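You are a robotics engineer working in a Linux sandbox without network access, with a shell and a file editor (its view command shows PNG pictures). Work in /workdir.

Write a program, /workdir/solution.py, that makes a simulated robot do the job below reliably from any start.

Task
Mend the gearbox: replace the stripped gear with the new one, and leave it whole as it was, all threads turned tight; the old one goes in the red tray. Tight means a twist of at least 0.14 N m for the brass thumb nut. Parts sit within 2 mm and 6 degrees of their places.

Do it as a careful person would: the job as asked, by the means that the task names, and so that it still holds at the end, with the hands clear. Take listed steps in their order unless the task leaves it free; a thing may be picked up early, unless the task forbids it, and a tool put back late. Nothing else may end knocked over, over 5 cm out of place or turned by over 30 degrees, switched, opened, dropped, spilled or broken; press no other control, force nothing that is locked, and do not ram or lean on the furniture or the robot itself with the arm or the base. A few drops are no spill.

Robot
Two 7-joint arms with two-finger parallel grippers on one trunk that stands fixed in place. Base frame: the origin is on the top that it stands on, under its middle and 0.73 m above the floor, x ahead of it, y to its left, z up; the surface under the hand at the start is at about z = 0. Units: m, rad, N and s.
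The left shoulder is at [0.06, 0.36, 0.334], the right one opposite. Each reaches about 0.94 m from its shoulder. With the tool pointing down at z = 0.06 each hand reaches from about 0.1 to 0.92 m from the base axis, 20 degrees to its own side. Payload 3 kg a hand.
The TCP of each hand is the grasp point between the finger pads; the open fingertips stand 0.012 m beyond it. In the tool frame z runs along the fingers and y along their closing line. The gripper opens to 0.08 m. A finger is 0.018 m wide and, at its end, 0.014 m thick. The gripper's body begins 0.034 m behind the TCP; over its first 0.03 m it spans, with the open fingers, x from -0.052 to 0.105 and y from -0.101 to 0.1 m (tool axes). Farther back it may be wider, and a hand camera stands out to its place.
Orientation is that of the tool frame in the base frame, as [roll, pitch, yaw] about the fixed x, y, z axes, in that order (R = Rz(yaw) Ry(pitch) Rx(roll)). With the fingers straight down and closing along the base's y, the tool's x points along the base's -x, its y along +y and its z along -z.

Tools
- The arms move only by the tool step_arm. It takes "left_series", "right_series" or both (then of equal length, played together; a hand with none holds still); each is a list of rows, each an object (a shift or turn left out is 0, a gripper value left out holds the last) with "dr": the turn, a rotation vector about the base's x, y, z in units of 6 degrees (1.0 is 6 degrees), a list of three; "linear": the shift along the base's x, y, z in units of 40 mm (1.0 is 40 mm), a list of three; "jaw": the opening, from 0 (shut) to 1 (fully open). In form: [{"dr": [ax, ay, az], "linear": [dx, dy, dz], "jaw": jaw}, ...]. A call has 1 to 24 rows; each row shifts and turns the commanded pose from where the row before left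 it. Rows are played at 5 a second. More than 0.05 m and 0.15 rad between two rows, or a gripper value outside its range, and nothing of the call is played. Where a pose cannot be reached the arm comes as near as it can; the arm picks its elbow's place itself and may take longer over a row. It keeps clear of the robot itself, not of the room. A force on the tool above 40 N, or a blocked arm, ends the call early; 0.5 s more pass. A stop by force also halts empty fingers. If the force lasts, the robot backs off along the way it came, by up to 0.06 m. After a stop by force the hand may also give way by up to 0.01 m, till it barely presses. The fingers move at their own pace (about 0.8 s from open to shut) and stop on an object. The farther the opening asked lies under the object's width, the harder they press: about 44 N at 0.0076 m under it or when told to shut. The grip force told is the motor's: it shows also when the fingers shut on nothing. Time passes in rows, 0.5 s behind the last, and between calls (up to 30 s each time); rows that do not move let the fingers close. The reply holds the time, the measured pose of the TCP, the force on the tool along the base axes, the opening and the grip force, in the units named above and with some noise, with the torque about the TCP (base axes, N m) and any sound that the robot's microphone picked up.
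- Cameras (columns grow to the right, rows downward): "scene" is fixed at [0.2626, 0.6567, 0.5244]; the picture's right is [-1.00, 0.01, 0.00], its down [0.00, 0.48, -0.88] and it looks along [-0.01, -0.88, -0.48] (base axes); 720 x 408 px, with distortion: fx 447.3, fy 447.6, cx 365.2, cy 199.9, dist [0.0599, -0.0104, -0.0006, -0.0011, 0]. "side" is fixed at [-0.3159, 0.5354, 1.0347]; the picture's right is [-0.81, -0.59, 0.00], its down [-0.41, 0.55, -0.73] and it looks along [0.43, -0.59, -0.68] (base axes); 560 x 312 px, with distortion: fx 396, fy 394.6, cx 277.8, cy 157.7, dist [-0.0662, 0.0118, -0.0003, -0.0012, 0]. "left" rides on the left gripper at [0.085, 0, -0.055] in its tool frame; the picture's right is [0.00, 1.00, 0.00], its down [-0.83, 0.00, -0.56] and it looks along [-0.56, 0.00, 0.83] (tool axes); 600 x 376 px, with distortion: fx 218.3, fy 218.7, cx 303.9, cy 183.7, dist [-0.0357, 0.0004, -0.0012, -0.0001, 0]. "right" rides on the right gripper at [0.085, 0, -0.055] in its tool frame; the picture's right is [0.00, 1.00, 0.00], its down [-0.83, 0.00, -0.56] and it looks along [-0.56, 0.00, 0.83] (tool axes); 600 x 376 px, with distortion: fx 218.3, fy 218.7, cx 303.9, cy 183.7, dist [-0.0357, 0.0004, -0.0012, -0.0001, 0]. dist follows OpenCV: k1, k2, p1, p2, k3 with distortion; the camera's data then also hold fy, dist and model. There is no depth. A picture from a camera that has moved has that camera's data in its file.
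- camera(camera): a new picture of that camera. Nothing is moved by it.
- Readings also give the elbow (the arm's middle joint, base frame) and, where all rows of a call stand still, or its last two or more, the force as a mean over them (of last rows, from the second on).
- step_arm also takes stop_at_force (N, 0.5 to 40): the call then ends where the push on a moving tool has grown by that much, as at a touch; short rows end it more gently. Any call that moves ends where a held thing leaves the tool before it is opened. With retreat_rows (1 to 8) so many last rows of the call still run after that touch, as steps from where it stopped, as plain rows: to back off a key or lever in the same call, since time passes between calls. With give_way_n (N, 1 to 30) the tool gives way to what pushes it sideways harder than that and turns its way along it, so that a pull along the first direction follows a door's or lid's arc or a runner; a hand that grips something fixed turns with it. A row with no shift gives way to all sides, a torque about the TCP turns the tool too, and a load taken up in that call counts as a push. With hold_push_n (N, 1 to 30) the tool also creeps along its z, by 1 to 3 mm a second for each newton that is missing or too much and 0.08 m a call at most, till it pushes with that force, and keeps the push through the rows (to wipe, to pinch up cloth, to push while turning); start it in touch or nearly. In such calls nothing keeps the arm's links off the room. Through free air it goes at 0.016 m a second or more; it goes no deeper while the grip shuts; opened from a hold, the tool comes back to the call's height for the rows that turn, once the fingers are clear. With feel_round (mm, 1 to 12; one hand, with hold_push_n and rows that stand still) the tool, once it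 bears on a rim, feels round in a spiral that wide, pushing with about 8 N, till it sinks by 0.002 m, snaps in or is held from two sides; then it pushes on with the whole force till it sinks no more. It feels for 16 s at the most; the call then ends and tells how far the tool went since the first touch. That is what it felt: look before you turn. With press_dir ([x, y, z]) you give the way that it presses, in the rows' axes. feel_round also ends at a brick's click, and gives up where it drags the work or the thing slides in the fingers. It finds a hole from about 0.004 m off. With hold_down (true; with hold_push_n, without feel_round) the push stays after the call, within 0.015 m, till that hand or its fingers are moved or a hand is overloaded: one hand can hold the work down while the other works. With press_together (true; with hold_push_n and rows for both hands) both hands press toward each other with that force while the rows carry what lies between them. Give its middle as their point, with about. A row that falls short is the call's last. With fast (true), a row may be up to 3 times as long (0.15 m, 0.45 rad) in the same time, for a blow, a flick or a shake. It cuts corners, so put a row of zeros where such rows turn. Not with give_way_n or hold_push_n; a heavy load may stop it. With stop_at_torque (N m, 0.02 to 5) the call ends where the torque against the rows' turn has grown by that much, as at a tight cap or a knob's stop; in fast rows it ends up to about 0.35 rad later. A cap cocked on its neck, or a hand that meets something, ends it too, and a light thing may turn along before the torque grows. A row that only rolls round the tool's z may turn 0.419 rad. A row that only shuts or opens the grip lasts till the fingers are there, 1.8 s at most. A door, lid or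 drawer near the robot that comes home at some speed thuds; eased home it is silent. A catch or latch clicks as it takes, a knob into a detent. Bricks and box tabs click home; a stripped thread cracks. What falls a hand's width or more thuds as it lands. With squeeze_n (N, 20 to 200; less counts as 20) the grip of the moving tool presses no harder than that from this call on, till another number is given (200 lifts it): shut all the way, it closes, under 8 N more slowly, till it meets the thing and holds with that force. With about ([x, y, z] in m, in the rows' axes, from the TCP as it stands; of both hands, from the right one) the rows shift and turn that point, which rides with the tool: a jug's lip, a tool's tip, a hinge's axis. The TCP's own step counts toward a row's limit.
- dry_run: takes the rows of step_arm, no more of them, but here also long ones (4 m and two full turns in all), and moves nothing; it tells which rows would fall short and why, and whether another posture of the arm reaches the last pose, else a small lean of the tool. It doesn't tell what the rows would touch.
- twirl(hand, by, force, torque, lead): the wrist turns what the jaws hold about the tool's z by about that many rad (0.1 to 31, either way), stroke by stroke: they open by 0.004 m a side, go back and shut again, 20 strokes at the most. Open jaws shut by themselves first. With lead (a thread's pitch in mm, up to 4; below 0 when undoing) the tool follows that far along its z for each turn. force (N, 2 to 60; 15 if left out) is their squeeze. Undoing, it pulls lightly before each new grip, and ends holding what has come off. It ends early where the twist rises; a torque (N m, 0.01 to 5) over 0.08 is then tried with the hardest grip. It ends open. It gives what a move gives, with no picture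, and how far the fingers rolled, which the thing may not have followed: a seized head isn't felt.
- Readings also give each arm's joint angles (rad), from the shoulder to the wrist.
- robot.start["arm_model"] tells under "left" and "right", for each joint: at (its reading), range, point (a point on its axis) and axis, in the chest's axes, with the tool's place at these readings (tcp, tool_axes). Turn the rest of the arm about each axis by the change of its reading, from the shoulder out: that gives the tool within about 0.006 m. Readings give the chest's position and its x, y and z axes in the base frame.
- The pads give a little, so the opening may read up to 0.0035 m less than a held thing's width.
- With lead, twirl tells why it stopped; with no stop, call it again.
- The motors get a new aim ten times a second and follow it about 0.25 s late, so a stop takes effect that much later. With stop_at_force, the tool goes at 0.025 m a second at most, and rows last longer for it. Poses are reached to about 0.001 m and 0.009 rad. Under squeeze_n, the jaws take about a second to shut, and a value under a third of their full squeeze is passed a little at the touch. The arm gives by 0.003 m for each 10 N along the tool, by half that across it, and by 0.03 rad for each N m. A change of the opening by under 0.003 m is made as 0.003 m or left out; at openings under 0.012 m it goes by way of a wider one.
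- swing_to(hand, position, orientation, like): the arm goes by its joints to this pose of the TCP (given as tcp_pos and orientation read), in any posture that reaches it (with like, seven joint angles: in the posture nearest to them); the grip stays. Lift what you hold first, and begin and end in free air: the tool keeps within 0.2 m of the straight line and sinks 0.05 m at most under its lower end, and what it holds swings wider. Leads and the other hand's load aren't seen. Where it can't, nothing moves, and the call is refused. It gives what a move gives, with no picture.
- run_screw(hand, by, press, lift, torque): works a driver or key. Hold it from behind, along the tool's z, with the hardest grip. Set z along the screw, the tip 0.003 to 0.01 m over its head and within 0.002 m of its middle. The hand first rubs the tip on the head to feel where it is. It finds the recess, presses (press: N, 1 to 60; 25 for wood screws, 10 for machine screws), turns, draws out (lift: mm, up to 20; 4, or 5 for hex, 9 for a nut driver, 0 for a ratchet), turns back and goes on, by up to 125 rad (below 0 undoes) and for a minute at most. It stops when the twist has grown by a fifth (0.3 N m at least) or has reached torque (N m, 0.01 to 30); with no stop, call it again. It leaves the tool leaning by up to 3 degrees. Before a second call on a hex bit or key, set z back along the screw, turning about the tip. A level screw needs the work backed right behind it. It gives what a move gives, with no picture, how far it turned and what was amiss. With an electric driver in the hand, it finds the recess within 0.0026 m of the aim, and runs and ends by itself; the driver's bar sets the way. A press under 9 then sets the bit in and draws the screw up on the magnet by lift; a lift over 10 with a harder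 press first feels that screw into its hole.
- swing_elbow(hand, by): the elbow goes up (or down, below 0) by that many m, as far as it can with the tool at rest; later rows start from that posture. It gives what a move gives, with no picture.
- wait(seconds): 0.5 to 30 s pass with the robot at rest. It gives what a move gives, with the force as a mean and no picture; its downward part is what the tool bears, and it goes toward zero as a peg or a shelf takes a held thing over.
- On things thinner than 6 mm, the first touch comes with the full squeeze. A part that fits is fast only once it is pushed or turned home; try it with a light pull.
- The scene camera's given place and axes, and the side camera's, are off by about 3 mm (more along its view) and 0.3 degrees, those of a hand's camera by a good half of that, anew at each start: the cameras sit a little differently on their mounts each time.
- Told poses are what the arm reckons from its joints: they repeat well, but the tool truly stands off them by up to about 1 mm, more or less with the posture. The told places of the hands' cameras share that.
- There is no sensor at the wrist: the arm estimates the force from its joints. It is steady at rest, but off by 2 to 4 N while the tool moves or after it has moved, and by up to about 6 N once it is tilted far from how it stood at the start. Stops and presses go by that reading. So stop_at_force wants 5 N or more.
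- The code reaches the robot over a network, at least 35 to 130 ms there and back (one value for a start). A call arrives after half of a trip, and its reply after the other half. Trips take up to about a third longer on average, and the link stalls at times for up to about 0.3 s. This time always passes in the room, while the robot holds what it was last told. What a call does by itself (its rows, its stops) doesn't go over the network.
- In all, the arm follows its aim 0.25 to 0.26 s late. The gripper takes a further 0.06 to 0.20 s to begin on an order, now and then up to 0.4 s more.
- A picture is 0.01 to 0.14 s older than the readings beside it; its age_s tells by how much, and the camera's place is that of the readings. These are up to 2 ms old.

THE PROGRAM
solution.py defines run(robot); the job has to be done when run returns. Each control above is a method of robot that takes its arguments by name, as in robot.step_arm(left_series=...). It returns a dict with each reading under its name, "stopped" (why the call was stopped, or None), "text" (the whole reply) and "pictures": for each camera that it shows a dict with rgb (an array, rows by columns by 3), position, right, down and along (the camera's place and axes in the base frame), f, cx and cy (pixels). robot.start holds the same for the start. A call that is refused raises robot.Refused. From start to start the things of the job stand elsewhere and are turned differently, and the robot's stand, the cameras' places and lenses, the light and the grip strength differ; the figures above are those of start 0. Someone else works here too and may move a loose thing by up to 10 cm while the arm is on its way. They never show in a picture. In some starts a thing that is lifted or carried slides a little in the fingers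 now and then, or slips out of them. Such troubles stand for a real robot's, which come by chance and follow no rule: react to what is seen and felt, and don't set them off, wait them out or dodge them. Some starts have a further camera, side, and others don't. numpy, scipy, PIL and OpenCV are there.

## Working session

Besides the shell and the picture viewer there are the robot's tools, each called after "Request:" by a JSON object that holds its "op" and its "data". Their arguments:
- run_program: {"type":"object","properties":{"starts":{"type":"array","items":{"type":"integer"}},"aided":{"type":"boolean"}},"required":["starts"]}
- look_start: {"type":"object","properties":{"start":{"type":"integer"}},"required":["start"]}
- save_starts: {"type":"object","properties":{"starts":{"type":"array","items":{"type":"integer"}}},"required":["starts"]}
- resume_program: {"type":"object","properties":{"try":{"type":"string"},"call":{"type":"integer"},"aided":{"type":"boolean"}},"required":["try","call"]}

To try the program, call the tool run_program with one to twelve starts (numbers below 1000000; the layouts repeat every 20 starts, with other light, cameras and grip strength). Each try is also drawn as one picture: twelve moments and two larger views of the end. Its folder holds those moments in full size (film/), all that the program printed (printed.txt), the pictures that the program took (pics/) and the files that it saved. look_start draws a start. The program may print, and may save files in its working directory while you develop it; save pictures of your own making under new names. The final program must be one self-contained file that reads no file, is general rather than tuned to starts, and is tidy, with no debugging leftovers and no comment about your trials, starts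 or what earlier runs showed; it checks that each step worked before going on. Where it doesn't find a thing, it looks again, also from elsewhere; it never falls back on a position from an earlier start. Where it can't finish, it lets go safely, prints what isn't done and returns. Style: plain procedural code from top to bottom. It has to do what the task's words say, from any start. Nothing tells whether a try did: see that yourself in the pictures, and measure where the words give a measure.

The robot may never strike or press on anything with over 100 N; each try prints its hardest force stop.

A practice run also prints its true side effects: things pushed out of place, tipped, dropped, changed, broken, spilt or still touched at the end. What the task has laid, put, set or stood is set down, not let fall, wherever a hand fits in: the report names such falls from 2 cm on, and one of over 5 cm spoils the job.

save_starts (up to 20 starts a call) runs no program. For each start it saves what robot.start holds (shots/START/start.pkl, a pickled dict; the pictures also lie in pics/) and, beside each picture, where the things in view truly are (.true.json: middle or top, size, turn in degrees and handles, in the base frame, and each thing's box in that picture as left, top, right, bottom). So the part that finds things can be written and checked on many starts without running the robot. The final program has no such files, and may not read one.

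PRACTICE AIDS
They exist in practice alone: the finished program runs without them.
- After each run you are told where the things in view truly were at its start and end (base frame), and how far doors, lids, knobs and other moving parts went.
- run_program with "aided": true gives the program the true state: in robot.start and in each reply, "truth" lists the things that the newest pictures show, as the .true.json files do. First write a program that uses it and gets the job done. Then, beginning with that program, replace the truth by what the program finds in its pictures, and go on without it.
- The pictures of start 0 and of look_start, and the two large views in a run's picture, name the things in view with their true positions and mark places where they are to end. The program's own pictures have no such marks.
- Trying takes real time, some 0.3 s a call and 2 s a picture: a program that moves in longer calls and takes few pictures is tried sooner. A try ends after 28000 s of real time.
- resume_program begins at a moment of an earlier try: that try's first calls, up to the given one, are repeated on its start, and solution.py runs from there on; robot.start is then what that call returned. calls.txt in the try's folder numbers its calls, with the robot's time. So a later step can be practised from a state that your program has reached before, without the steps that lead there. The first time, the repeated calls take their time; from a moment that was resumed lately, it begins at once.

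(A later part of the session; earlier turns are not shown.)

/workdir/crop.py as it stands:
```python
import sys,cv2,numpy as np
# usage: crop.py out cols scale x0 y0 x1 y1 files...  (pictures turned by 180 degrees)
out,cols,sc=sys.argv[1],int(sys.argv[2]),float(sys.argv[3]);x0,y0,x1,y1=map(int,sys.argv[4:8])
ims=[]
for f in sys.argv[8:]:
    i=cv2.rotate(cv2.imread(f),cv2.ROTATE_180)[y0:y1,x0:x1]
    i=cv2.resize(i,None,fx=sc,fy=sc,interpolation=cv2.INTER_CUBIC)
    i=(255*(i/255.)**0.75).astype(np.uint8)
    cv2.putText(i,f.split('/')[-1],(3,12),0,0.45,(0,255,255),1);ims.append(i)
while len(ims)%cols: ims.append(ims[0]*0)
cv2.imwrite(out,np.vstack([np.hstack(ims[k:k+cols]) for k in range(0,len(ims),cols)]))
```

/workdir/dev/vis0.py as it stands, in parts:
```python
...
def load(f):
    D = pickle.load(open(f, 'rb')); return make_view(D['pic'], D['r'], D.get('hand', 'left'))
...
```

Request:
{"op": "run_program", "data": {"starts": [0,7,13], "aided": true}}

```text
start 0: the program ran to its end; ended at 169 s after 205 calls; force stops 0; side effects: none; picture: runs/015_start0/film.png
truly, at the start (base frame, m): gear middle [0.239, -0.315, 0.025], turned 171.0 degrees; gearbox lid middle [0.263, -0.114, 0.076], turned -90.0 degrees; brass thumb nut middle [0.309, -0.091, 0.076], turned -90.0 degrees; brass thumb nut middle [0.217, -0.143, 0.076], turned -90.0 degrees; swing knob middle [0.253, -0.103, 0.104], turned -90.0 degrees; scrap top [0.263, 0.152, 0.013], turned -90.0 degrees; gearbox leaflet middle [0.476, -0.083, 0.133], turned -90.0 degrees; yellow t-shirt middle [0.479, -0.503, 0.035], its own corners (two of the hem, then the upper outer ends) [[0.56, -0.507, 0.002], [0.484, -0.526, 0.001], [0.463, -0.405, 0.001], [0.54, -0.576,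 0.003]], the middle of its top edge [0.388, -0.45, 0.002], 17% lying open; motor on its stand middle [0.26, -0.049, 0.061], turned -90.0 degrees
truly, at the end (base frame, m): gear middle [0.239, -0.315, 0.025], turned 171.0 degrees; gearbox lid middle [0.263, -0.114, 0.076], turned -90.0 degrees; brass thumb nut middle [0.309, -0.091, 0.076], turned -90.0 degrees; brass thumb nut middle [0.217, -0.143, 0.076], turned -103.0 degrees; swing knob middle [0.314, -0.211, 0.022], turned -149.0 degrees; scrap top [0.263, 0.152, 0.013], turned -90.0 degrees; repair board middle [0.263, -0.108, 0.005], turned -90.0 degrees; motor on its stand middle [0.26, -0.049, 0.061], turned -90.0 degrees; gearbox leaflet middle [0.476, -0.083, 0.133], turned -90.0 degrees; red tray middle [0.263, 0.152, 0.02], turned -90.0 degrees
06], -90.0, 0)]
   TRUE [('knob', [0.253, -0.103, 0.104], -90.0, 0), ('tand', [0.261, -0.049, 0.061], -90.0, 0)]
 pull t 86.0 p [ 253.1 -102.9  109.3] tilt [ 2. -3.] yaw -1.569 F [-2.3, 5.7, 25.5] Mz 0.02 w 0.0192 g 44.2
 pull t 86.8 p [ 253.1 -102.9  109.3] tilt [ 2. -2.] yaw -1.569 F [-1.7, 3.7, 19.9] Mz 0.02 w 0.0192 g 44.1
 pull t 87.6 p [ 253.1 -103.   109.3] tilt [-0. -3.] yaw -1.569 F [-0.9, 1.6, 14.1] Mz 0.01 w 0.0192 g 44.2
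 pull t 88.4 p [ 253.1 -103.   109.3] tilt [-0. -3.] yaw -1.569 F [0.1, -0.8, 8.4] Mz 0.01 w 0.0192 g 43.4
 pull t 89.2 p [ 253.1 -102.9  109.3] tilt [-2. -3.] yaw -1.569 F [0.8, -3.0, 2.9] Mz 0.01 w 0.0192 g 44.1
 pull t 90.0 p [ 253.1 -102.9  109.4] tilt [-2. -3.] yaw -1.569 F [1.4, -4.8, 1.2] Mz 0.03 w 0.0192 g 44.1
   TEXT ['heard: pop']
   TEXT ['stopped in row 2 (left hand): the force on th']
down t 97.7 p [ 316.2 -210.4   33.5] tilt [-3. 11.] yaw -2.601 F [0.9, -2.1, 3.1] Mz 0.06 w 0.0187 g 44.1
at nut t 108.6 p [ 217.5 -142.1   84.1] tilt [12.  2.] yaw -0.999 F [-0.2, -0.2, 0.9] Mz -0.04 w 0.0307 g 0.0
grip 20 t 110.8 p [ 216.3 -142.8   84. ] tilt [12.  1.] yaw -1.002 F [-0.5, 0.3, 1.6] Mz -0.05 w 0.0209 g 16.9
-0.09/21/20.6 -0.15/21/20.4 -0.18/19/20.2 0.00/19/19.9 0.18/18/19.9 [-90.0, -90.0, -90.0] 0.17/19/19.9 0.17/19/20.2 0.23/21/20.4 0.20/22/20.6 0.14/22/20.9 [-90.0, -92.0, -90.0] 0.11/22/21.1 0.17/23/21.1 0.03/22/21.1 0.15/22/21.4
grip 30 t 126.2 p [ 216.5 -142.6   84. ] tilt [15. -5.] yaw -1.554 F [-0.1, -0.5, 0.2] Mz -0.03 w 0.0211 g 25.6
0.14/26/21.1 0.13/26/21.1 0.16/26/21.1 0.15/26/21.1 0.06/25/21.1 [-90.0, -92.0, -90.0] -0.07/24/20.9 -0.11/24/20.6 -0.13/26/20.4 -0.03/25/20.2 -0.08/24/19.9 [-90.0, -92.0, -90.0] 0.14/24/19.9 0.23/24/19.9 0.30/24/19.9 0.31/25/20.2
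grip 200 t 140.2 p [ 216.8 -142.4   83.9] tilt [ 8. -8.] yaw -2.110 F [1.1, -0.9, 0.4] Mz 0.2 w 0.0199 g 44.1
0.29/44/19.9 0.42/44/19.9 0.42/43/19.9 0.54/44/19.9 0.47/44/19.9 [-90.0, -105.0, -90.0] 0.38/44/20.2 0.44/44/20.4 0.44/44/20.4 0.35/43/20.6 0.29/44/20.9 [-90.0, -106.0, -90.0] 0.23/44/20.9 0.28/44/21.1 0.23/44/21.1 0.11/44/21.1 0.21/44/21.1 [-90.0, -107.0, -90.0] 0.14/44/20.9 0.11/44/20.9 0.03/44/20.6 -0.04/44/20.4 -0.01/44/20.2 [-90.0, -107.0, -90.0]
grip 200 t 158.5 p [ 216.9 -142.7   83.8] tilt [-3. -8.] yaw -2.924 F [0.4, -0.7, 1.0] Mz -0.02 w 0.0202 g 43.9
-0.37/44/20.4 -0.36/44/20.4 -0.38/44/20.4 -0.27/44/20.6 -0.33/44/20.6 [-90.0, -105.0, -90.0] -0.29/44/20.9 -0.27/44/20.9 -0.23/44/20.9 -0.15/44/20.9 -0.12/44/21.1 [-90.0, -103.0, -90.0]

start 7: the program ran to its end; ended at 157 s after 200 calls; force stops 0; side effects: none; picture: runs/015_start7/film.png
truly, at the start (base frame, m): gear middle [0.323, -0.2, 0.025], turned 137.0 degrees; gearbox lid middle [0.263, -0.064, 0.076], turned -90.0 degrees; brass thumb nut middle [0.309, -0.041, 0.076], turned -90.0 degrees; brass thumb nut middle [0.217, -0.093, 0.076], turned -90.0 degrees; swing knob middle [0.253, -0.053, 0.104], turned -90.0 degrees; scrap top [0.263, 0.202, 0.013], turned -90.0 degrees; gearbox leaflet middle [0.484, -0.09, 0.133], turned -89.0 degrees; blue shorts middle [0.502, 0.333, 0.033], its own corners (two of the hem, then the upper outer ends) [[0.554, 0.324, 0.001], [0.549, 0.441, 0.001], [0.441, 0.456, 0.003], [0.414, 0.306, 0.003]], the middle of its top edge [0.485, 0.411, 0.001], 18% lying open; yellow t-shirt middle [0.479, -0.453, 0.035], its own corners (two of the hem, then the upper outer ends) [[0.56, -0.457, 0.002], [0.484, -0.476, 0.001], [0.463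, -0.355, 0.001], [0.54, -0.526, 0.003]], the middle of its top edge [0.388, -0.4, 0.002], 17% lying open; red tray middle [0.263, 0.202, 0.02], turned -90.0 degrees; motor on its stand middle [0.26, 0.001, 0.061], turned -90.0 degrees
truly, at the end (base frame, m): gear middle [0.323, -0.2, 0.025], turned 137.0 degrees; gearbox lid middle [0.263, -0.064, 0.076], turned -90.0 degrees; brass thumb nut middle [0.309, -0.041, 0.076], turned -90.0 degrees; brass thumb nut middle [0.217, -0.093, 0.076], turned -103.0 degrees; swing knob middle [0.314, -0.161, 0.022], turned -149.0 degrees; scrap top [0.263, 0.202, 0.013], turned -90.0 degrees; repair board middle [0.263, -0.058, 0.005], turned -90.0 degrees; motor on its stand middle [0.26, 0.001, 0.061], turned -90.0 degrees; gearbox leaflet middle [0.484, -0.09, 0.133], turned -89.0 degrees; red tray middle [0.263, 0.202, 0.02], turned -90.0 degrees
, 0.104], -90.0, 1), ('tand', [0.26, 0.001, 0.06], -90.0, 0)]
   TRUE [('knob', [0.253, -0.053, 0.104], -90.0, 0), ('tand', [0.26, 0.001, 0.061], -90.0, 0)]
 pull t 82.4 p [253.  -53.3 109.7] tilt [-2.  2.] yaw -1.569 F [-5.5, 8.3, 27.5] Mz 0.12 w 0.0189 g 36.9
 pull t 83.2 p [253.  -53.4 109.7] tilt [-2. -0.] yaw -1.569 F [-4.2, 6.3, 20.5] Mz 0.14 w 0.0189 g 37.2
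 pull t 83.9 p [253.  -53.4 109.7] tilt [-2. -0.] yaw -1.569 F [-3.1, 4.4, 14.0] Mz 0.14 w 0.0189 g 37.1
 pull t 84.6 p [253.  -53.4 109.7] tilt [-2. -0.] yaw -1.569 F [-1.8, 2.3, 6.9] Mz 0.14 w 0.0189 g 37.0
 pull t 85.4 p [253.  -53.4 109.7] tilt [0. 0.] yaw -1.569 F [-0.3, 0.5, 0.4] Mz 0.14 w 0.0189 g 36.9
 pull t 86.1 p [253.  -53.4 109.7] tilt [0. 0.] yaw -1.569 F [1.0, -1.4, -6.6] Mz 0.14 w 0.0189 g 37.4
   TEXT ['heard: pop']
   TEXT ['stopped in row 2 (left hand): the force on th']
down t 93.7 p [ 316.4 -160.    32.8] tilt [-5. 13.] yaw -2.602 F [2.5, 0.6, 2.0] Mz -0.09 w 0.0187 g 37.1
at nut t 100.6 p [217.1 -93.1  83.7] tilt [13.  3.] yaw -0.999 F [3.2, 0.8, -0.8] Mz -0.13 w 0.0307 g 0.1
grip 20 t 102.8 p [216.8 -93.2  83.6] tilt [13.  3.] yaw -1.001 F [3.1, 0.3, -0.3] Mz -0.17 w 0.021 g 18.1
-0.14/17/20.6 -0.24/18/20.3 -0.20/18/20.2 -0.09/18/20.0 0.11/18/20.0 [-90.0, -90.0, -90.0] 0.12/18/20.0 0.32/18/20.0 0.32/20/20.3 0.27/20/20.5 0.19/20/20.6 [-90.0, -94.0, -90.0] 0.14/21/21.0 0.12/22/21.0 0.12/22/21.1 0.17/22/21.1
grip 30 t 116.6 p [216.7 -93.3  83.5] tilt [ 9. -2.] yaw -1.561 F [1.3, 0.7, -0.2] Mz -0.08 w 0.0211 g 29.1
0.18/29/21.1 0.10/30/21.1 0.18/30/21.1 0.14/29/21.1 0.06/29/21.1 [-90.0, -95.0, -90.0] 0.04/28/21.0 0.01/27/20.8 -0.06/27/20.6 -0.07/26/20.3 -0.13/26/20.2 [-90.0, -95.0, -90.0] -0.07/24/19.8 0.13/24/19.8 0.18/24/19.8 0.31/24/19.8
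grip 200 t 130.7 p [216.5 -92.9  84.5] tilt [ 10. -10.] yaw -2.119 F [0.3, 0.4, 1.8] Mz 0.17 w 0.0198 g 37.4
0.45/37/19.8 0.48/37/19.8 0.47/37/19.8 0.53/37/19.8 0.60/37/20.0 [-90.0, -105.0, -90.0] 0.44/37/20.2 0.51/37/20.5 0.35/37/20.6 0.40/37/20.8 0.23/37/21.0 [-90.0, -106.0, -90.0] 0.37/37/21.0 0.28/37/21.1 0.33/37/21.1 0.36/37/21.1 0.34/37/21.0 [-90.0, -107.0, -90.0] 0.23/37/21.0 0.25/37/20.8 0.16/37/20.6 0.18/36/20.5 0.12/37/20.2 [-90.0, -107.0, -90.0]
grip 200 t 147.8 p [216.4 -92.8  84.3] tilt [-0. -9.] yaw -2.920 F [0.3, 1.9, 1.9] Mz 0.13 w 0.0202 g 36.6
-0.23/37/20.3 -0.11/37/20.5 -0.12/37/20.6 -0.14/37/20.6 -0.22/37/20.8 [-90.0, -105.0, -90.0] -0.14/37/21.0 -0.07/37/21.0 0.00/37/21.0 0.05/37/21.0 0.00/37/21.1 [-90.0, -103.0, -90.0]

start 13: the program ran to its end; ended at 170 s after 200 calls; force stops 1, the hardest at 40 N; side effects: none; picture: runs/015_start13/film.png
truly, at the start (base frame, m): gear middle [0.233, -0.178, 0.025], turned -141.0 degrees; gearbox lid middle [0.263, -0.064, 0.076], turned -90.0 degrees; brass thumb nut middle [0.309, -0.041, 0.076], turned -90.0 degrees; brass thumb nut middle [0.217, -0.093, 0.076], turned -90.0 degrees; swing knob middle [0.253, -0.053, 0.104], turned -90.0 degrees; scrap top [0.263, 0.202, 0.013], turned -90.0 degrees; gearbox leaflet middle [0.483, -0.122, 0.133], turned -92.0 degrees; yellow t-shirt middle [0.479, -0.453, 0.035], its own corners (two of the hem, then the upper outer ends) [[0.56, -0.458, 0.002], [0.484, -0.476, 0.001], [0.463, -0.355, 0.001], [0.54, -0.526, 0.003]], the middle of its top edge [0.387, -0.4, 0.002], 17% lying open; blue shorts middle [0.502, 0.333, 0.033], its own corners (two of the hem, then the upper outer ends) [[0.554, 0.324, 0.001], [0.549,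 0.441, 0.001], [0.441, 0.455, 0.003], [0.414, 0.306, 0.003]], the middle of its top edge [0.486, 0.411, 0.001], 18% lying open; motor on its stand middle [0.26, 0.001, 0.061], turned -90.0 degrees; red tray middle [0.263, 0.202, 0.02], turned -90.0 degrees
truly, at the end (base frame, m): gear middle [0.233, -0.178, 0.025], turned -141.0 degrees; gearbox lid middle [0.262, -0.064, 0.076], turned -90.0 degrees; brass thumb nut middle [0.309, -0.042, 0.076], turned -90.0 degrees; brass thumb nut middle [0.216, -0.093, 0.076], turned -104.0 degrees; swing knob middle [0.313, -0.16, 0.022], turned -149.0 degrees; scrap top [0.263, 0.202, 0.013], turned -90.0 degrees; repair board middle [0.263, -0.058, 0.005], turned -90.0 degrees; motor on its stand middle [0.26, 0.001, 0.061], turned -90.0 degrees; gearbox leaflet middle [0.483, -0.122, 0.133], turned -92.0 degrees; red tray middle [0.263, 0.202, 0.02], turned -90.0 degrees
e hardest at 40 N']
   TEXT ['stops so far: 1, the hardest at 40 N']
grip 200 t 140.2 p [216.8 -92.5  84.3] tilt [12. -2.] yaw -2.119 F [-0.9, -1.5, -0.5] Mz -0.07 w 0.0199 g 41.8
   TEXT ['stops so far: 1, the hardest at 40 N']
   TEXT ['stops so far: 1, the hardest at 40 N']
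   TEXT ['stops so far: 1, the hardest at 40 N']
   TEXT ['stops so far: 1, the hardest at 40 N']
   TEXT ['stops so far: 1, the hardest at 40 N']
   TEXT ['stops so far: 1, the hardest at 40 N']
   TEXT ['stops so far: 1, the hardest at 40 N']
   TEXT ['stops so far: 1, the hardest at 40 N']
   TEXT ['stops so far: 1, the hardest at 40 N']
   TEXT ['stops so far: 1, the hardest at 40 N']
   TEXT ['stops so far: 1, the hardest at 40 N']
   TEXT ['stops so far: 1, the hardest at 40 N']
   TEXT ['stops so far: 1, the hardest at 40 N']
   TEXT ['stops so far: 1, the hardest at 40 N']
   TEXT ['stops so far: 1, the hardest at 40 N']
   TEXT ['stops so far: 1, the hardest at 40 N']
   TEXT ['stops so far: 1, the hardest at 40 N']
   TEXT ['stops so far: 1, the hardest at 40 N']
   TEXT ['stops so far: 1, the hardest at 40 N']
   TEXT ['stops so far: 1, the hardest at 40 N']
0.39/42/19.9 0.32/42/19.9 0.15/42/19.9 0.29/42/19.9 0.34/42/19.9 [-90.0, -106.0, -90.0] 0.32/42/19.9 0.26/42/20.3 0.27/42/20.6 0.18/42/20.6 0.15/42/20.6 [-90.0, -107.0, -90.0] 0.24/42/21.0 0.22/42/21.0 0.13/41/21.0 0.00/42/21.0 -0.05/42/21.0 [-90.0, -108.0, -90.0] -0.19/42/21.0 -0.17/42/20.6 -0.29/42/20.6 -0.01/42/20.6 0.01/42/20.3 [-90.0, -108.0, -90.0]
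   TEXT ['stops so far: 1, the hardest at 40 N']
   TEXT ['stops so far: 1, the hardest at 40 N']
grip 200 t 159.1 p [216.9 -92.8  84.4] tilt [ 5. -6.] yaw -2.922 F [-2.4, -0.2, -0.2] Mz -0.01 w 0.0203 g 41.6
   TEXT ['stops so far: 1, the hardest at 40 N']
   TEXT ['stops so far: 1, the hardest at 40 N']
   TEXT ['stops so far: 1, the hardest at 40 N']
   TEXT ['stops so far: 1, the hardest at 40 N']
   TEXT ['stops so far: 1, the hardest at 40 N']
   TEXT ['stops so far: 1, the hardest at 40 N']
   TEXT ['stops so far: 1, the hardest at 40 N']
   TEXT ['stops so far: 1, the hardest at 40 N']
   TEXT ['stops so far: 1, the hardest at 40 N']
   TEXT ['stops so far: 1, the hardest at 40 N']
-0.39/42/20.3 -0.47/42/20.6 -0.52/43/20.6 -0.43/42/20.6 -0.46/42/20.6 [-90.0, -106.0, -90.0] -0.25/42/20.6 -0.33/42/21.0 -0.26/42/21.0 -0.28/42/21.0 -0.31/42/21.0 [-90.0, -104.0, -90.0]
   TEXT ['stops so far: 1, the hardest at 40 N']
   TEXT ['stops so far: 1, the hardest at 40 N']
```

```bash
cd /workdir; cut -c1-600 runs/015_start0/printed.txt
```

```text
[-0.02, 1.83, -3.81, 1.06, 1.39, 0.86, 252.92, -102.43, 308.81, -90.36, 217.13, -142.53] 0.84615886
knob t 21.2 p [ 253.  -102.2  109. ] tilt [-2. -4.] yaw -1.569 F [1.1, 0.4, 0.0] Mz 0.05 w 0.0365 g 0.0
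grip t 22.4 p [ 252.9 -102.4  109. ] tilt [-2. -4.] yaw -1.569 F [-0.6, 0.5, 0.2] Mz 0.01 w 0.0194 g 44.0
  inhand k0 [ 0.65 -0.14 17.32] was [ 0.05  0.05 18.  ] tilt [ 1. 17.] yaw 0.0000 q 0.80
 pull t 23.3 p [ 252.9 -102.3  109.1] tilt [-2. -4.] yaw -1.569 F [1.2, -1.3, -6.2] Mz 0.01 w 0.0192 g 44.1
 pull t 24.1 p [ 252.9 -102.3  109.1] tilt [-2. -4.] yaw -1.569 F [1.6, -1.8, -9.9] Mz 0.01 w 0.0192 g 43.7
 pull t 24.8 p [ 252.9 -102.2  109.2] tilt [-0. -4.] yaw -1.569 F [1.9, -2.2, -12.7] Mz 0.0 w 0.0192 g 43.7
   TEXT ['heard: pop']
 pull t 25.6 p [ 253.2 -103.1  116.5] tilt [1. 4.] yaw -1.569 F [-0.4, 0.8, 0.7] Mz -0.02 w 0.0192 g 43.7
 pull t 26.4 p [ 253.2 -103.1  116.8] tilt [1. 2.] yaw -1.569 F [0.2, -1.0, -0.6] Mz -0.04 w 0.0192 g 43.9
 pull t 27.2 p [ 253.2 -103.   118.2] tilt [1. 2.] yaw -1.569 F [0.0, -0.7, -0.1] Mz -0.01 w 0.0192 g 43.9
 pull t 28.0 p [ 253.2 -103.1  119.5] tilt [1. 2.] yaw -1.569 F [0.3, -0.4, 0.6] Mz -0.03 w 0.0192 g 43.9
 pull t 28.8 p [ 252.9 -103.1  121.1] tilt [1. 2.] yaw -1.569 F [0.5, -0.2, 0.4] Mz -0.07 w 0.0192 g 43.5
  inhand k1 [ 1.7   0.15 16.8 ] was [-0.06  0.01 18.  ] tilt [1. 9.] yaw -0.0000 q 0.87
TRIAL (0, 0)
128.8/0.3(-0.1,-0.3)F[1,0,1]  127.7/0.7(0.0,-0.2)F[0,0,1]  125.8/0.3(0.2,-0.1)F[0,0,0]  124.7/0.7(-0.1,0.0)F[1,1,2]  122.5/0.0(-0.2,-0.4)F[1,0,1]  121.4/0.4(0.1,0.9)F[1,0,1]  119.5/0.0(-0.3,-0.3)F[1,0,0]  118.4/0.4(1.0,-0.3)F[1,0,1]  116.9/0.4(-0.1,-0.1)F[1,-1,1]  115.6/0.6(0.0,0.1)F[2,-1,1]  113.4/-0.1(0.4,0.1)F[1,-1,1]  112.5/0.5(0.1,0.2)F[1,-1,1]  110.5/1.5(0.1,0.1)F[0,0,2]  110.4/4.4(0.2,-0.4)F[-1,3,12]
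  inhand k2 [-0.16  0.19 17.98] was [-0.06 -0.01 18.  ] tilt [ 1. 16.] yaw -0.0000 q 0.77
   TRUE [('knob', [0.253, -0.103, 0.105], -90.0, 0), ('tand', [0.26, -0.049, 0.061], -90.0, 0)]
TRIAL (0.0015, 0)
128.9/0.4(0.6,-0.1)F[0,-1,1]  126.9/-0.1(-0.6,0.0)F[1,-1,0]  125.7/0.2(0.6,-0.3)F[1,0,1]  123.7/-0.3(-0.6,0.9)F[2,-1,1]  122.4/-0.1(0.4,-0.1)F[2,0,0]  120.7/-0.3(0.3,-0.2)F[1,-1,1]  119.8/0.3(0.3,-0.2)F[1,0,1]  118.0/0.0(-0.8,-0.1)F[1,0,1]  116.3/-0.2(-0.9,-0.4)F[0,0,1]  115.5/0.5(-0.9,-0.3)F[-2,0,1]  114.2/0.7(-0.9,-0.4)F[-2,-1,2]  111.6/-0.4(-1.0,-0.3)F[-3,-1,1]  110.6/1.6(-0.9,-0.2)F[-2,-1,3]  110.4/4.4(-0.9,-0.3)F[-3,3,13]
  inhand k2 [ 0.69  0.3  17.65] was [-0.06  0.01 18.  ] tilt [-0.  9.] yaw -0.0000 q 0.71
   TRUE [('knob', [0.254, -0.103, 0.105], -90.0, 1), ('tand', [0.261, -0.049, 0.061], -90.0, 0)]
TRIAL (0, 0.0025)
128.3/-0.2(-0.2,-0.1)F[1,-1,1]  126.9/-0.1(-0.1,0.0)F[1,-1,0]  125.2/-0.3(-0.2,0.1)F[1,-1,1]  123.9/-0.1(0.0,0.2)F[1,-1,2]  122.6/0.1(-0.1,0.2)F[1,-1,1]  121.0/0.0(-0.1,0.0)F[1,-1,2]  119.3/-0.2(0.5,0.2)F[1,0,1]  119.2/1.2(0.6,0.1)F[1,1,4]  119.2/2.7(0.6,0.1)F[0,3,10]  119.2/4.2(0.6,0.0)F[0,4,13]
  inhand k2 [ 1.73  0.05 16.74] was [-0.06 -0.01 18.  ] tilt [1. 1.] yaw -0.0000 q 0.84
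   TRUE [('knob', [0.254, -0.1, 0.114], -90.0, 1), ('tand', [0.261, -0.049, 0.061], -90.0, 0)]
TRIAL (0, 0)
   TEXT ['heard: snap']
128.0/-0.5(-0.2,-0.4)F[1,0,1]  126.9/-0.1(-0.2,-0.2)F[1,0,1]  125.2/-0.3(-0.2,0.4)F[1,-1,0]  123.7/-0.3(0.2,0.4)F[1,-1,0]  122.3/-0.2(0.4,-0.4)F[1,-1,0]  120.4/-0.6(0.3,0.2)F[0,-1,1]  119.4/-0.1(0.3,-0.1)F[0,0,1]  117.7/-0.3(0.3,0.2)F[1,0,1]  116.5/0.0(-0.2,-0.2)F[2,-1,1]  114.7/-0.3(-0.2,0.0)F[2,0,1]  112.9/-0.6(-0.3,0.1)F[1,0,1]  110.5/0.0(-0.2,-0.4)F[1,0,4]  110.4/2.9(0.0,-0.7)F[0,1,10]  109.4/4.9(0.2,-0.4)F[0,3,15]  109.4/7.9(0.2,-0.4)F[-2,9,24]  109.3/10.8(0.2,-0.5)F[-3,11,33]
  inhand k2 [ 0.67  0.37 17.53] was [-0.06 -0.05 18.  ] tilt [-1.  5.] yaw -0.0000 q 0.74
   TRUE [('knob', [0.253, -0.103, 0.104], -90.0, 1), ('tand', [0.261, -0.049, 0.06], -90.0, 0)]
   TRUE [('knob', [0.253, -0.103, 0.104], -90.0, 0), ('tand', [0.261, -0.049, 0.061], -90.0, 0)]
 pull t 86.0 p [ 253.1 -102.9  109.3] tilt [ 2. -3.] yaw -1.569 F [-2.3, 5.7, 25.5] Mz 0.02 w 0.0192 g 44.2
 pull t 86.8 p [ 253.1 -102.9  109.3] tilt [ 2. -2.] yaw -1.569 F [-1.7, 3.7, 19.9] Mz 0.02 w 0.0192 g 44.1
 pull t 87.6 p [ 253.1 -103.   109.3] tilt [-0. -3.] yaw -1.569 F [-0.9, 1.6, 14.1] Mz 0.01 w 0.0192 g 44.2
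 pull t 88.4 p [ 253.1 -103.   109.3] tilt [-0. -3.] yaw -1.569 F [0.1, -0.8, 8.4] Mz 0.01 w 0.0192 g 43.4
 pull t 89.2 p [ 253.1 -102.9  109.3] tilt [-2. -3.] yaw -1.569 F [0.8, -3.0, 2.9] Mz 0.01 w 0.0192 g 44.1
 pull t 90.0 p [ 253.1 -102.9  109.4] tilt [-2. -3.] yaw -1.569 F [1.4, -4.8, 1.2] Mz 0.03 w 0.0192 g 44.1
   TEXT ['heard: pop']
   TEXT ['stopped in row 2 (left hand): the force on th']
down t 97.7 p [ 316.2 -210.4   33.5] tilt [-3. 11.] yaw -2.601 F [0.9, -2.1, 3.1] Mz 0.06 w 0.0187 g 44.1
at nut t 108.6 p [ 217.5 -142.1   84.1] tilt [12.  2.] yaw -0.999 F [-0.2, -0.2, 0.9] Mz -0.04 w 0.0307 g 0.0
grip 20 t 110.8 p [ 216.3 -142.8   84. ] tilt [12.  1.] yaw -1.002 F [-0.5, 0.3, 1.6] Mz -0.05 w 0.0209 g 16.9
-0.09/21/20.6 -0.15/21/20.4 -0.18/19/20.2 0.00/19/19.9 0.18/18/19.9 [-90.0, -90.0, -90.0] 0.17/19/19.9 0.17/19/20.2 0.23/21/20.4 0.20/22/20.6 0.14/22/20.9 [-90.0, -92.0, -90.0] 0.11/22/21.1 0.17/23/21.1 0.03/22/21.1 0.15/22/21.4
grip 30 t 126.2 p [ 216.5 -142.6   84. ] tilt [15. -5.] yaw -1.554 F [-0.1, -0.5, 0.2] Mz -0.03 w 0.0211 g 25.6
0.14/26/21.1 0.13/26/21.1 0.16/26/21.1 0.15/26/21.1 0.06/25/21.1 [-90.0, -92.0, -90.0] -0.07/24/20.9 -0.11/24/20.6 -0.13/26/20.4 -0.03/25/20.2 -0.08/24/19.9 [-90.0, -92.0, -90.0] 0.14/24/19.9 0.23/24/19.9 0.30/24/19.9 0.31/25/20.2
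grip 200 t 140.2 p [ 216.8 -142.4   83.9] tilt [ 8. -8.] yaw -2.110 F [1.1, -0.9, 0.4] Mz 0.2 w 0.0199 g 44.1
0.29/44/19.9 0.42/44/19.9 0.42/43/19.9 0.54/44/19.9 0.47/44/19.9 [-90.0, -105.0, -90.0] 0.38/44/20.2 0.44/44/20.4 0.44/44/20.4 0.35/43/20.6 0.29/44/20.9 [-90.0, -106.0, -90.0] 0.23/44/20.9 0.28/44/21.1 0.23/44/21.1 0.11/44/21.1 0.21/44/21.1 [-90.0, -107.0, -90.0] 0.14/44/20.9 0.11/44/20.9 0.03/44/20.6 -0.04/44/20.4 -0.01/44/20.2 [-90.0, -107.0, -90.0]
grip 200 t 158.5 p [ 216.9 -142.7   83.8] tilt [-3. -8.] yaw -2.924 F [0.4, -0.7, 1.0] Mz -0.02 w 0.0202 g 43.9
-0.37/44/20.4 -0.36/44/20.4 -0.38/44/20.4 -0.27/44/20.6 -0.33/44/20.6 [-90.0, -105.0, -90.0] -0.29/44/20.9 -0.27/44/20.9 -0.23/44/20.9 -0.15/44/20.9 -0.12/44/21.1 [-90.0, -103.0, -90.0]
```

```bash
cd /workdir; for s in 7 13; do grep -v "stops so far" runs/015_start$s/printed.txt | sed -n '1,30p' | grep -v " pull" | cut -c1-520; done; python3 crop.py /tmp/a.png 2 1.5 0 0 600 376 runs/015_start{0,7,13}/over.png runs/008_start{6,9}/over.png; python3 - <<'EOF'
import json,glob
for s in range(20):
    T={}
    for f in glob.glob(f'/workdir/shots/{s}/pics/*.true.json'):
        d=json.load(open(f)); d=d if isinstance(d,list) else d.get('things',d)
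        for t in d: T[t['name']]=t
    k=T.get('swing knob',{}).get('centre'); g=T.get('gear',{}).get('centre'); l=T.get('gearbox leaflet',{})
    print(s,k,g, None if not(k and g) else (round(g[0]-k[0],3),round(g[1]-k[1],3)), l.get('centre'), l.get('yaw'))
EOF
```

```text
[0.61, 1.41, 0.69, -2.32, 1.16, 0.53, 252.61, -53.08, 308.44, -40.91, 217.15, -93.19] 0.7697093
knob t 21.7 p [252.7 -53.3 109.2] tilt [-4.  2.] yaw -1.569 F [2.1, 0.6, 0.6] Mz 0.12 w 0.0355 g 0.0
grip t 22.8 p [252.8 -53.3 109.3] tilt [-6.  2.] yaw -1.569 F [2.7, 0.5, 0.3] Mz 0.11 w 0.019 g 37.6
  inhand k0 [ 1.21 -0.14 18.39] was [ 0.18 -0.09 18.3 ] tilt [-0.  8.] yaw 0.0000 q 0.80
   TEXT ['heard: pop']
  inhand k1 [ 1.01 -0.09 18.43] was [ 0.18 -0.13 18.3 ] tilt [-1. 21.] yaw 0.0001 q 0.90
TRIAL (0, 0)
128.1/-0.4(0.1,-0.6)F[2,0,0]  126.6/-0.4(0.2,0.8)F[1,-1,1]  125.1/-0.4(0.1,-0.7)F[2,-1,2]  123.9/-0.1(0.2,0.4)F[2,-1,2]  122.3/-0.2(-0.5,0.1)F[2,0,2]  121.4/0.4(-0.3,0.1)F[2,-1,2]  119.6/0.1(0.5,0.1)F[2,0,2]  118.4/0.4(0.3,0.3)F[1,1,4]  118.3/1.8(0.3,0.2)F[0,6,10]  114.9/-0.1(0.0,0.4)F[0,4,3]  113.4/-0.1(-0.1,0.1)F[1,4,4]  111.8/-0.2(-0.3,0.2)F[1,1,3]  110.7/1.7(-0.4,0.1)F[0,3,9]  110.5/4.5(-0.3,0.1)F[-3,6,19]
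  inhand k2 [ 1.21  0.04 18.58] was [ 0.14 -0.09 18.3 ] tilt [ 1. 15.] yaw 0.0001 q 0.90
   TRUE [('knob', [0.253, -0.053, 0.105], -90.0, 1), ('tand', [0.26, 0.001, 0.061], -90.0, 0)]
TRIAL (0.0015, 0)
128.2/-0.3(0.0,0.1)F[2,-1,3]  127.1/0.1(-0.1,0.2)F[2,0,2]  125.2/-0.3(0.1,-1.1)F[3,-1,1]  123.9/-0.1(0.0,0.4)F[3,-1,2]  122.1/-0.4(-0.1,0.0)F[2,0,1]  120.9/-0.1(0.0,0.2)F[1,-1,1]  119.3/-0.2(0.1,0.2)F[0,0,2]  118.8/0.8(-0.2,0.2)F[-3,0,6]  118.6/2.1(-0.4,0.4)F[-3,1,8]  115.9/0.9(-1.0,0.4)F[-2,1,3]  113.0/-0.5(-1.4,-0.1)F[-2,1,2]  112.2/0.2(-1.2,-0.1)F[-1,0,2]  110.8/1.8(-1.2,0.1)F[-4,0,8]  110.6/4.6(-1.2,0.0)F[-6,3,17]
  inhand k2 [ 1.31 -0.33 18.72] was [ 0.18 -0.05 18.3 ] tilt [2. 9.] yaw 0.0001 q 0.85
   TRUE [('knob', [0.253, -0.053, 0.105], -90.0, 1), ('tand', [0.26, 0.001, 0.061], -90.0, 0)]
TRIAL (0, 0.0025)
128.1/-0.4(0.2,-0.3)F[2,-1,-2]  126.2/-0.8(-0.1,-0.1)F[2,-1,-2]  125.5/0.0(0.3,-0.2)F[2,-1,-1]  123.0/-1.0(0.0,0.7)F[1,-1,-1]  122.2/-0.3(0.5,-0.2)F[2,-1,-1]  120.4/-0.6(-0.5,-0.3)F[1,0,0]  119.6/0.1(-0.5,0.3)F[2,-1,0]  119.6/1.6(-0.5,0.3)F[0,1,6]  119.6/3.1(-0.5,0.3)F[-1,2,10]
  inhand k2 [ 1.69 -0.39 18.63] was [ 0.18 -0.13 18.3 ] tilt [ 1. 12.] yaw 0.0000 q 0.83
   TRUE [('knob', [0.252, -0.05, 0.114], -90.0, 1), ('tand', [0.26, 0.001, 0.061], -90.0, 0)]
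TRIAL (0, 0)
   TEXT ['heard: snap']
128.2/-0.3(0.4,0.2)F[0,0,0]  126.5/-0.5(0.4,0.1)F[1,0,1]  125.3/-0.2(-0.5,0.2)F[0,0,0]  123.4/-0.6(0.0,-0.8)F[0,0,1]  122.0/-0.5(-0.1,0.1)F[0,0,0]  120.3/-0.7(0.1,0.1)F[0,0,0]  119.1/-0.4(0.1,0.2)F[0,0,0]  117.7/-0.3(0.1,0.1)F[0,0,0]  116.5/0.0(0.2,0.2)F[0,0,0]  114.6/-0.4(0.0,0.1)F[1,0,0]  113.5/0.0(-0.1,0.3)F[1,0,0]  111.5/-0.5(0.2,0.2)F[0,0,0]  111.1/2.1(0.3,-0.2)F[0,1,6]  110.8/4.8(0.3,-0.3)F[-4,6,17]  109.8/6.8(0.5,0.1)F[-5,9,24]  109.7/9.7(0.5,0.1)F[-6,10,34]
  inhand k2 [ 1.52 -0.62 18.51] was [ 0.18 -0.13 18.3 ] tilt [1. 7.] yaw 0.0000 q 0.71
[-0.92, 1.28, -2.36, -1.87, 0.83, 1.03, 252.78, -52.36, 308.99, -40.56, 216.69, -92.35] 0.78885394
knob t 25.6 p [252.9 -52.3 109.5] tilt [ 4. -5.] yaw -1.569 F [-1.0, -0.6, -0.1] Mz 0.12 w 0.0357 g 0.0
grip t 26.8 p [252.9 -52.3 109.4] tilt [ 4. -5.] yaw -1.569 F [-1.0, -0.7, 0.1] Mz 0.12 w 0.0192 g 42.3
  inhand k0 [ 1.24 -0.21 17.25] was [ 0.03 -0.19 18.4 ] tilt [-0. 26.] yaw -0.0001 q 0.74
   TEXT ['heard: pop']
  inhand k1 [ 1.37 -0.57 16.85] was [ 0.03 -0.19 18.4 ] tilt [-0. 31.] yaw -0.0001 q 0.85
TRIAL (0, 0)
128.8/0.3(0.4,0.1)F[-1,-3,0]  128.0/1.0(0.5,0.1)F[-1,-3,0]  125.8/0.3(-0.6,-0.1)F[-2,-2,0]  124.1/0.1(-0.1,-0.3)F[-2,-2,0]  122.6/0.1(0.0,0.0)F[-1,-1,-1]  121.2/0.2(-0.4,0.0)F[-2,-1,0]  119.8/0.3(0.1,-0.1)F[-2,-1,-1]  118.3/0.3(0.4,-0.2)F[0,0,-1]  116.7/0.2(0.4,-0.1)F[0,-2,-1]  115.1/0.1(0.6,-0.2)F[-1,-1,-1]  113.4/-0.1(0.7,-0.4)F[-2,-1,1]  112.2/0.2(0.7,-0.2)F[0,-3,-1]  110.5/1.5(0.6,-0.2)F[0,0,1]  110.3/4.3(0.6,-0.5)F[-3,2,11]
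  inhand k2 [ 0.59 -0.73 17.64] was [ 0.03 -0.21 18.4 ] tilt [ 0. 17.] yaw -0.0001 q 0.75
   TRUE [('knob', [0.253, -0.053, 0.105], -90.0, 0), ('tand', [0.26, 0.001, 0.061], -90.0, 0)]
TRIAL (0.0015, 0)
128.8/0.3(-0.3,-0.2)F[-1,-2,-1]  127.4/0.4(-0.1,0.1)F[-2,0,0]  125.6/0.1(-0.1,-0.1)F[0,0,-2]  123.9/-0.1(-0.1,-0.3)F[0,-4,0]  122.3/-0.2(-0.1,0.0)F[-2,-2,-1]  121.2/0.2(-0.1,0.1)F[-2,-3,0]  119.8/0.3(0.6,-0.2)F[-1,-1,-1]  119.4/1.4(0.7,-0.3)F[-1,0,3]  119.4/2.9(0.8,-0.3)F[-2,2,7]  119.3/4.3(0.8,-0.4)F[-3,3,10]
  inhand k2 [ 2.15 -0.61 16.86] was [ 0.02 -0.19 18.4 ] tilt [-1.  8.] yaw -0.0000 q 0.91
   TRUE [('knob', [0.255, -0.053, 0.114], -90.0, 0), ('tand', [0.26, 0.001, 0.061], -90.0, 0)]
TRIAL (0, 0.0025)
128.6/0.1(0.4,0.4)F[0,-1,-1]  126.7/-0.3(-0.1,-0.4)F[0,-2,-2]  125.4/-0.1(0.0,-0.5)F[0,-2,-1]  123.9/-0.1(0.4,0.1)F[0,-2,-1]  122.2/-0.3(0.6,0.1)F[-1,-2,-1]  121.0/0.0(-0.8,0.1)F[-1,-2,-2]  119.6/0.1(0.7,0.4)F[-1,-2,0]  119.4/1.4(0.7,0.2)F[-1,1,6]  119.4/2.9(0.8,0.2)F[-2,2,9]  119.4/4.4(0.8,0.1)F[-2,3,11]
  inhand k2 [ 1.42 -0.9  17.  ] was [ 0.03 -0.22 18.4 ] tilt [ 0. 18.] yaw -0.0001 q 0.88
   TRUE [('knob', [0.253, -0.051, 0.114], -90.0, 0), ('tand', [0.261, 0.001, 0.061], -90.0, 0)]
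TRIAL (0, 0)
   TEXT ['heard: snap']
127.8/-0.7(0.2,0.4)F[0,-1,0]  126.9/-0.1(0.5,0.2)F[0,1,0]  125.2/-0.3(-0.8,-0.6)F[-1,0,0]  123.2/-0.8(0.5,-0.2)F[-1,-1,-1]  122.1/-0.4(0.2,0.8)F[0,-1,-2]  120.4/-0.6(-0.7,-0.1)F[-1,-2,-2]  119.6/0.1(0.4,0.0)F[0,-2,0]  118.0/0.0(0.4,0.0)F[0,-1,0]  115.9/-0.6(0.3,-0.3)F[-1,0,0]  114.7/-0.3(0.4,0.1)F[-2,-1,0]  113.3/-0.2(0.5,-0.1)F[-1,-2,0]  111.6/-0.4(0.5,0.1)F[-1,-2,-1]  110.5/1.5(0.6,-0.5)F[-2,2,9]  110.4/4.4(0.7,-0.6)F[-3,5,15]  109.7/6.7(0.4,-0.6)F[-6,7,20]  109.7/9.7(0.4,-0.6)F[-7,10,29]
  inhand k2 [ 1.43 -0.43 17.51] was [ 0.07 -0.26 18.4 ] tilt [-2. 10.] yaw -0.0000 q 0.71
0 [0.253, -0.103, 0.104] [0.239, -0.315, 0.025] (-0.014, -0.212) [0.476, -0.083, 0.133] -90.0
1 [0.253, -0.053, 0.104] [0.152, -0.224, 0.016] (-0.101, -0.171) [0.501, -0.069, 0.133] -97.0
2 [0.253, -0.103, 0.104] [0.225, -0.21, 0.025] (-0.028, -0.107) [0.521, -0.081, 0.133] -90.0
3 [0.253, -0.053, 0.104] [0.261, -0.196, 0.025] (0.008, -0.143) [0.518, -0.013, 0.133] -88.0
4 [0.253, -0.053, 0.104] [0.198, -0.236, 0.025] (-0.055, -0.183) [0.509, -0.065, 0.133] -93.0
5 [0.253, -0.053, 0.104] [0.247, -0.29, 0.025] (-0.006, -0.237) [0.479, -0.12, 0.133] -89.0
6 [0.253, 0.047, 0.104] [0.298, -0.208, 0.025] (0.045, -0.255) [0.517, 0.083, 0.133] -93.0
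7 [0.253, -0.053, 0.104] [0.323, -0.2, 0.025] (0.07, -0.147) [0.484, -0.09, 0.133] -89.0
8 [0.253, -0.053, 0.104] [0.311, -0.269, 0.025] (0.058, -0.216) [0.502, -0.026, 0.133] -93.0
9 [0.253, -0.053, 0.104] [0.227, -0.273, 0.025] (-0.026, -0.22) [0.503, -0.048, 0.133] -96.0
10 [0.253, -0.053, 0.104] [0.262, -0.225, 0.025] (0.009, -0.172) [0.494, -0.054, 0.133] -95.0
11 [0.253, -0.053, 0.104] [0.324, -0.302, 0.025] (0.071, -0.249) [0.488, -0.069, 0.133] -90.0
12 [0.253, 0.047, 0.104] [0.26, -0.207, 0.025] (0.007, -0.254) [0.509, 0.014, 0.133] -95.0
13 [0.253, -0.053, 0.104] [0.233, -0.178, 0.025] (-0.02, -0.125) [0.483, -0.122, 0.133] -92.0
14 [0.253, -0.003, 0.104] [0.193, -0.184, 0.025] (-0.06, -0.181) [0.502, -0.063, 0.133] -84.0
15 [0.253, 0.047, 0.104] [0.332, -0.188, 0.025] (0.079, -0.235) [0.508, 0.005, 0.133] -93.0
16 [0.253, -0.053, 0.104] [0.238, -0.242, 0.025] (-0.015, -0.189) [0.518, -0.095, 0.133] -92.0
17 [0.253, -0.053, 0.104] [0.337, -0.3, 0.025] (0.084, -0.247) [0.51, -0.105, 0.133] -89.0
18 [0.253, -0.053, 0.104] [0.335, -0.161, 0.025] (0.082, -0.108) [0.496, -0.082, 0.133] -85.0
19 [0.253, -0.053, 0.104] [0.24, -0.204, 0.025] (-0.013, -0.151) [0.516, -0.056, 0.133] -89.0
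```

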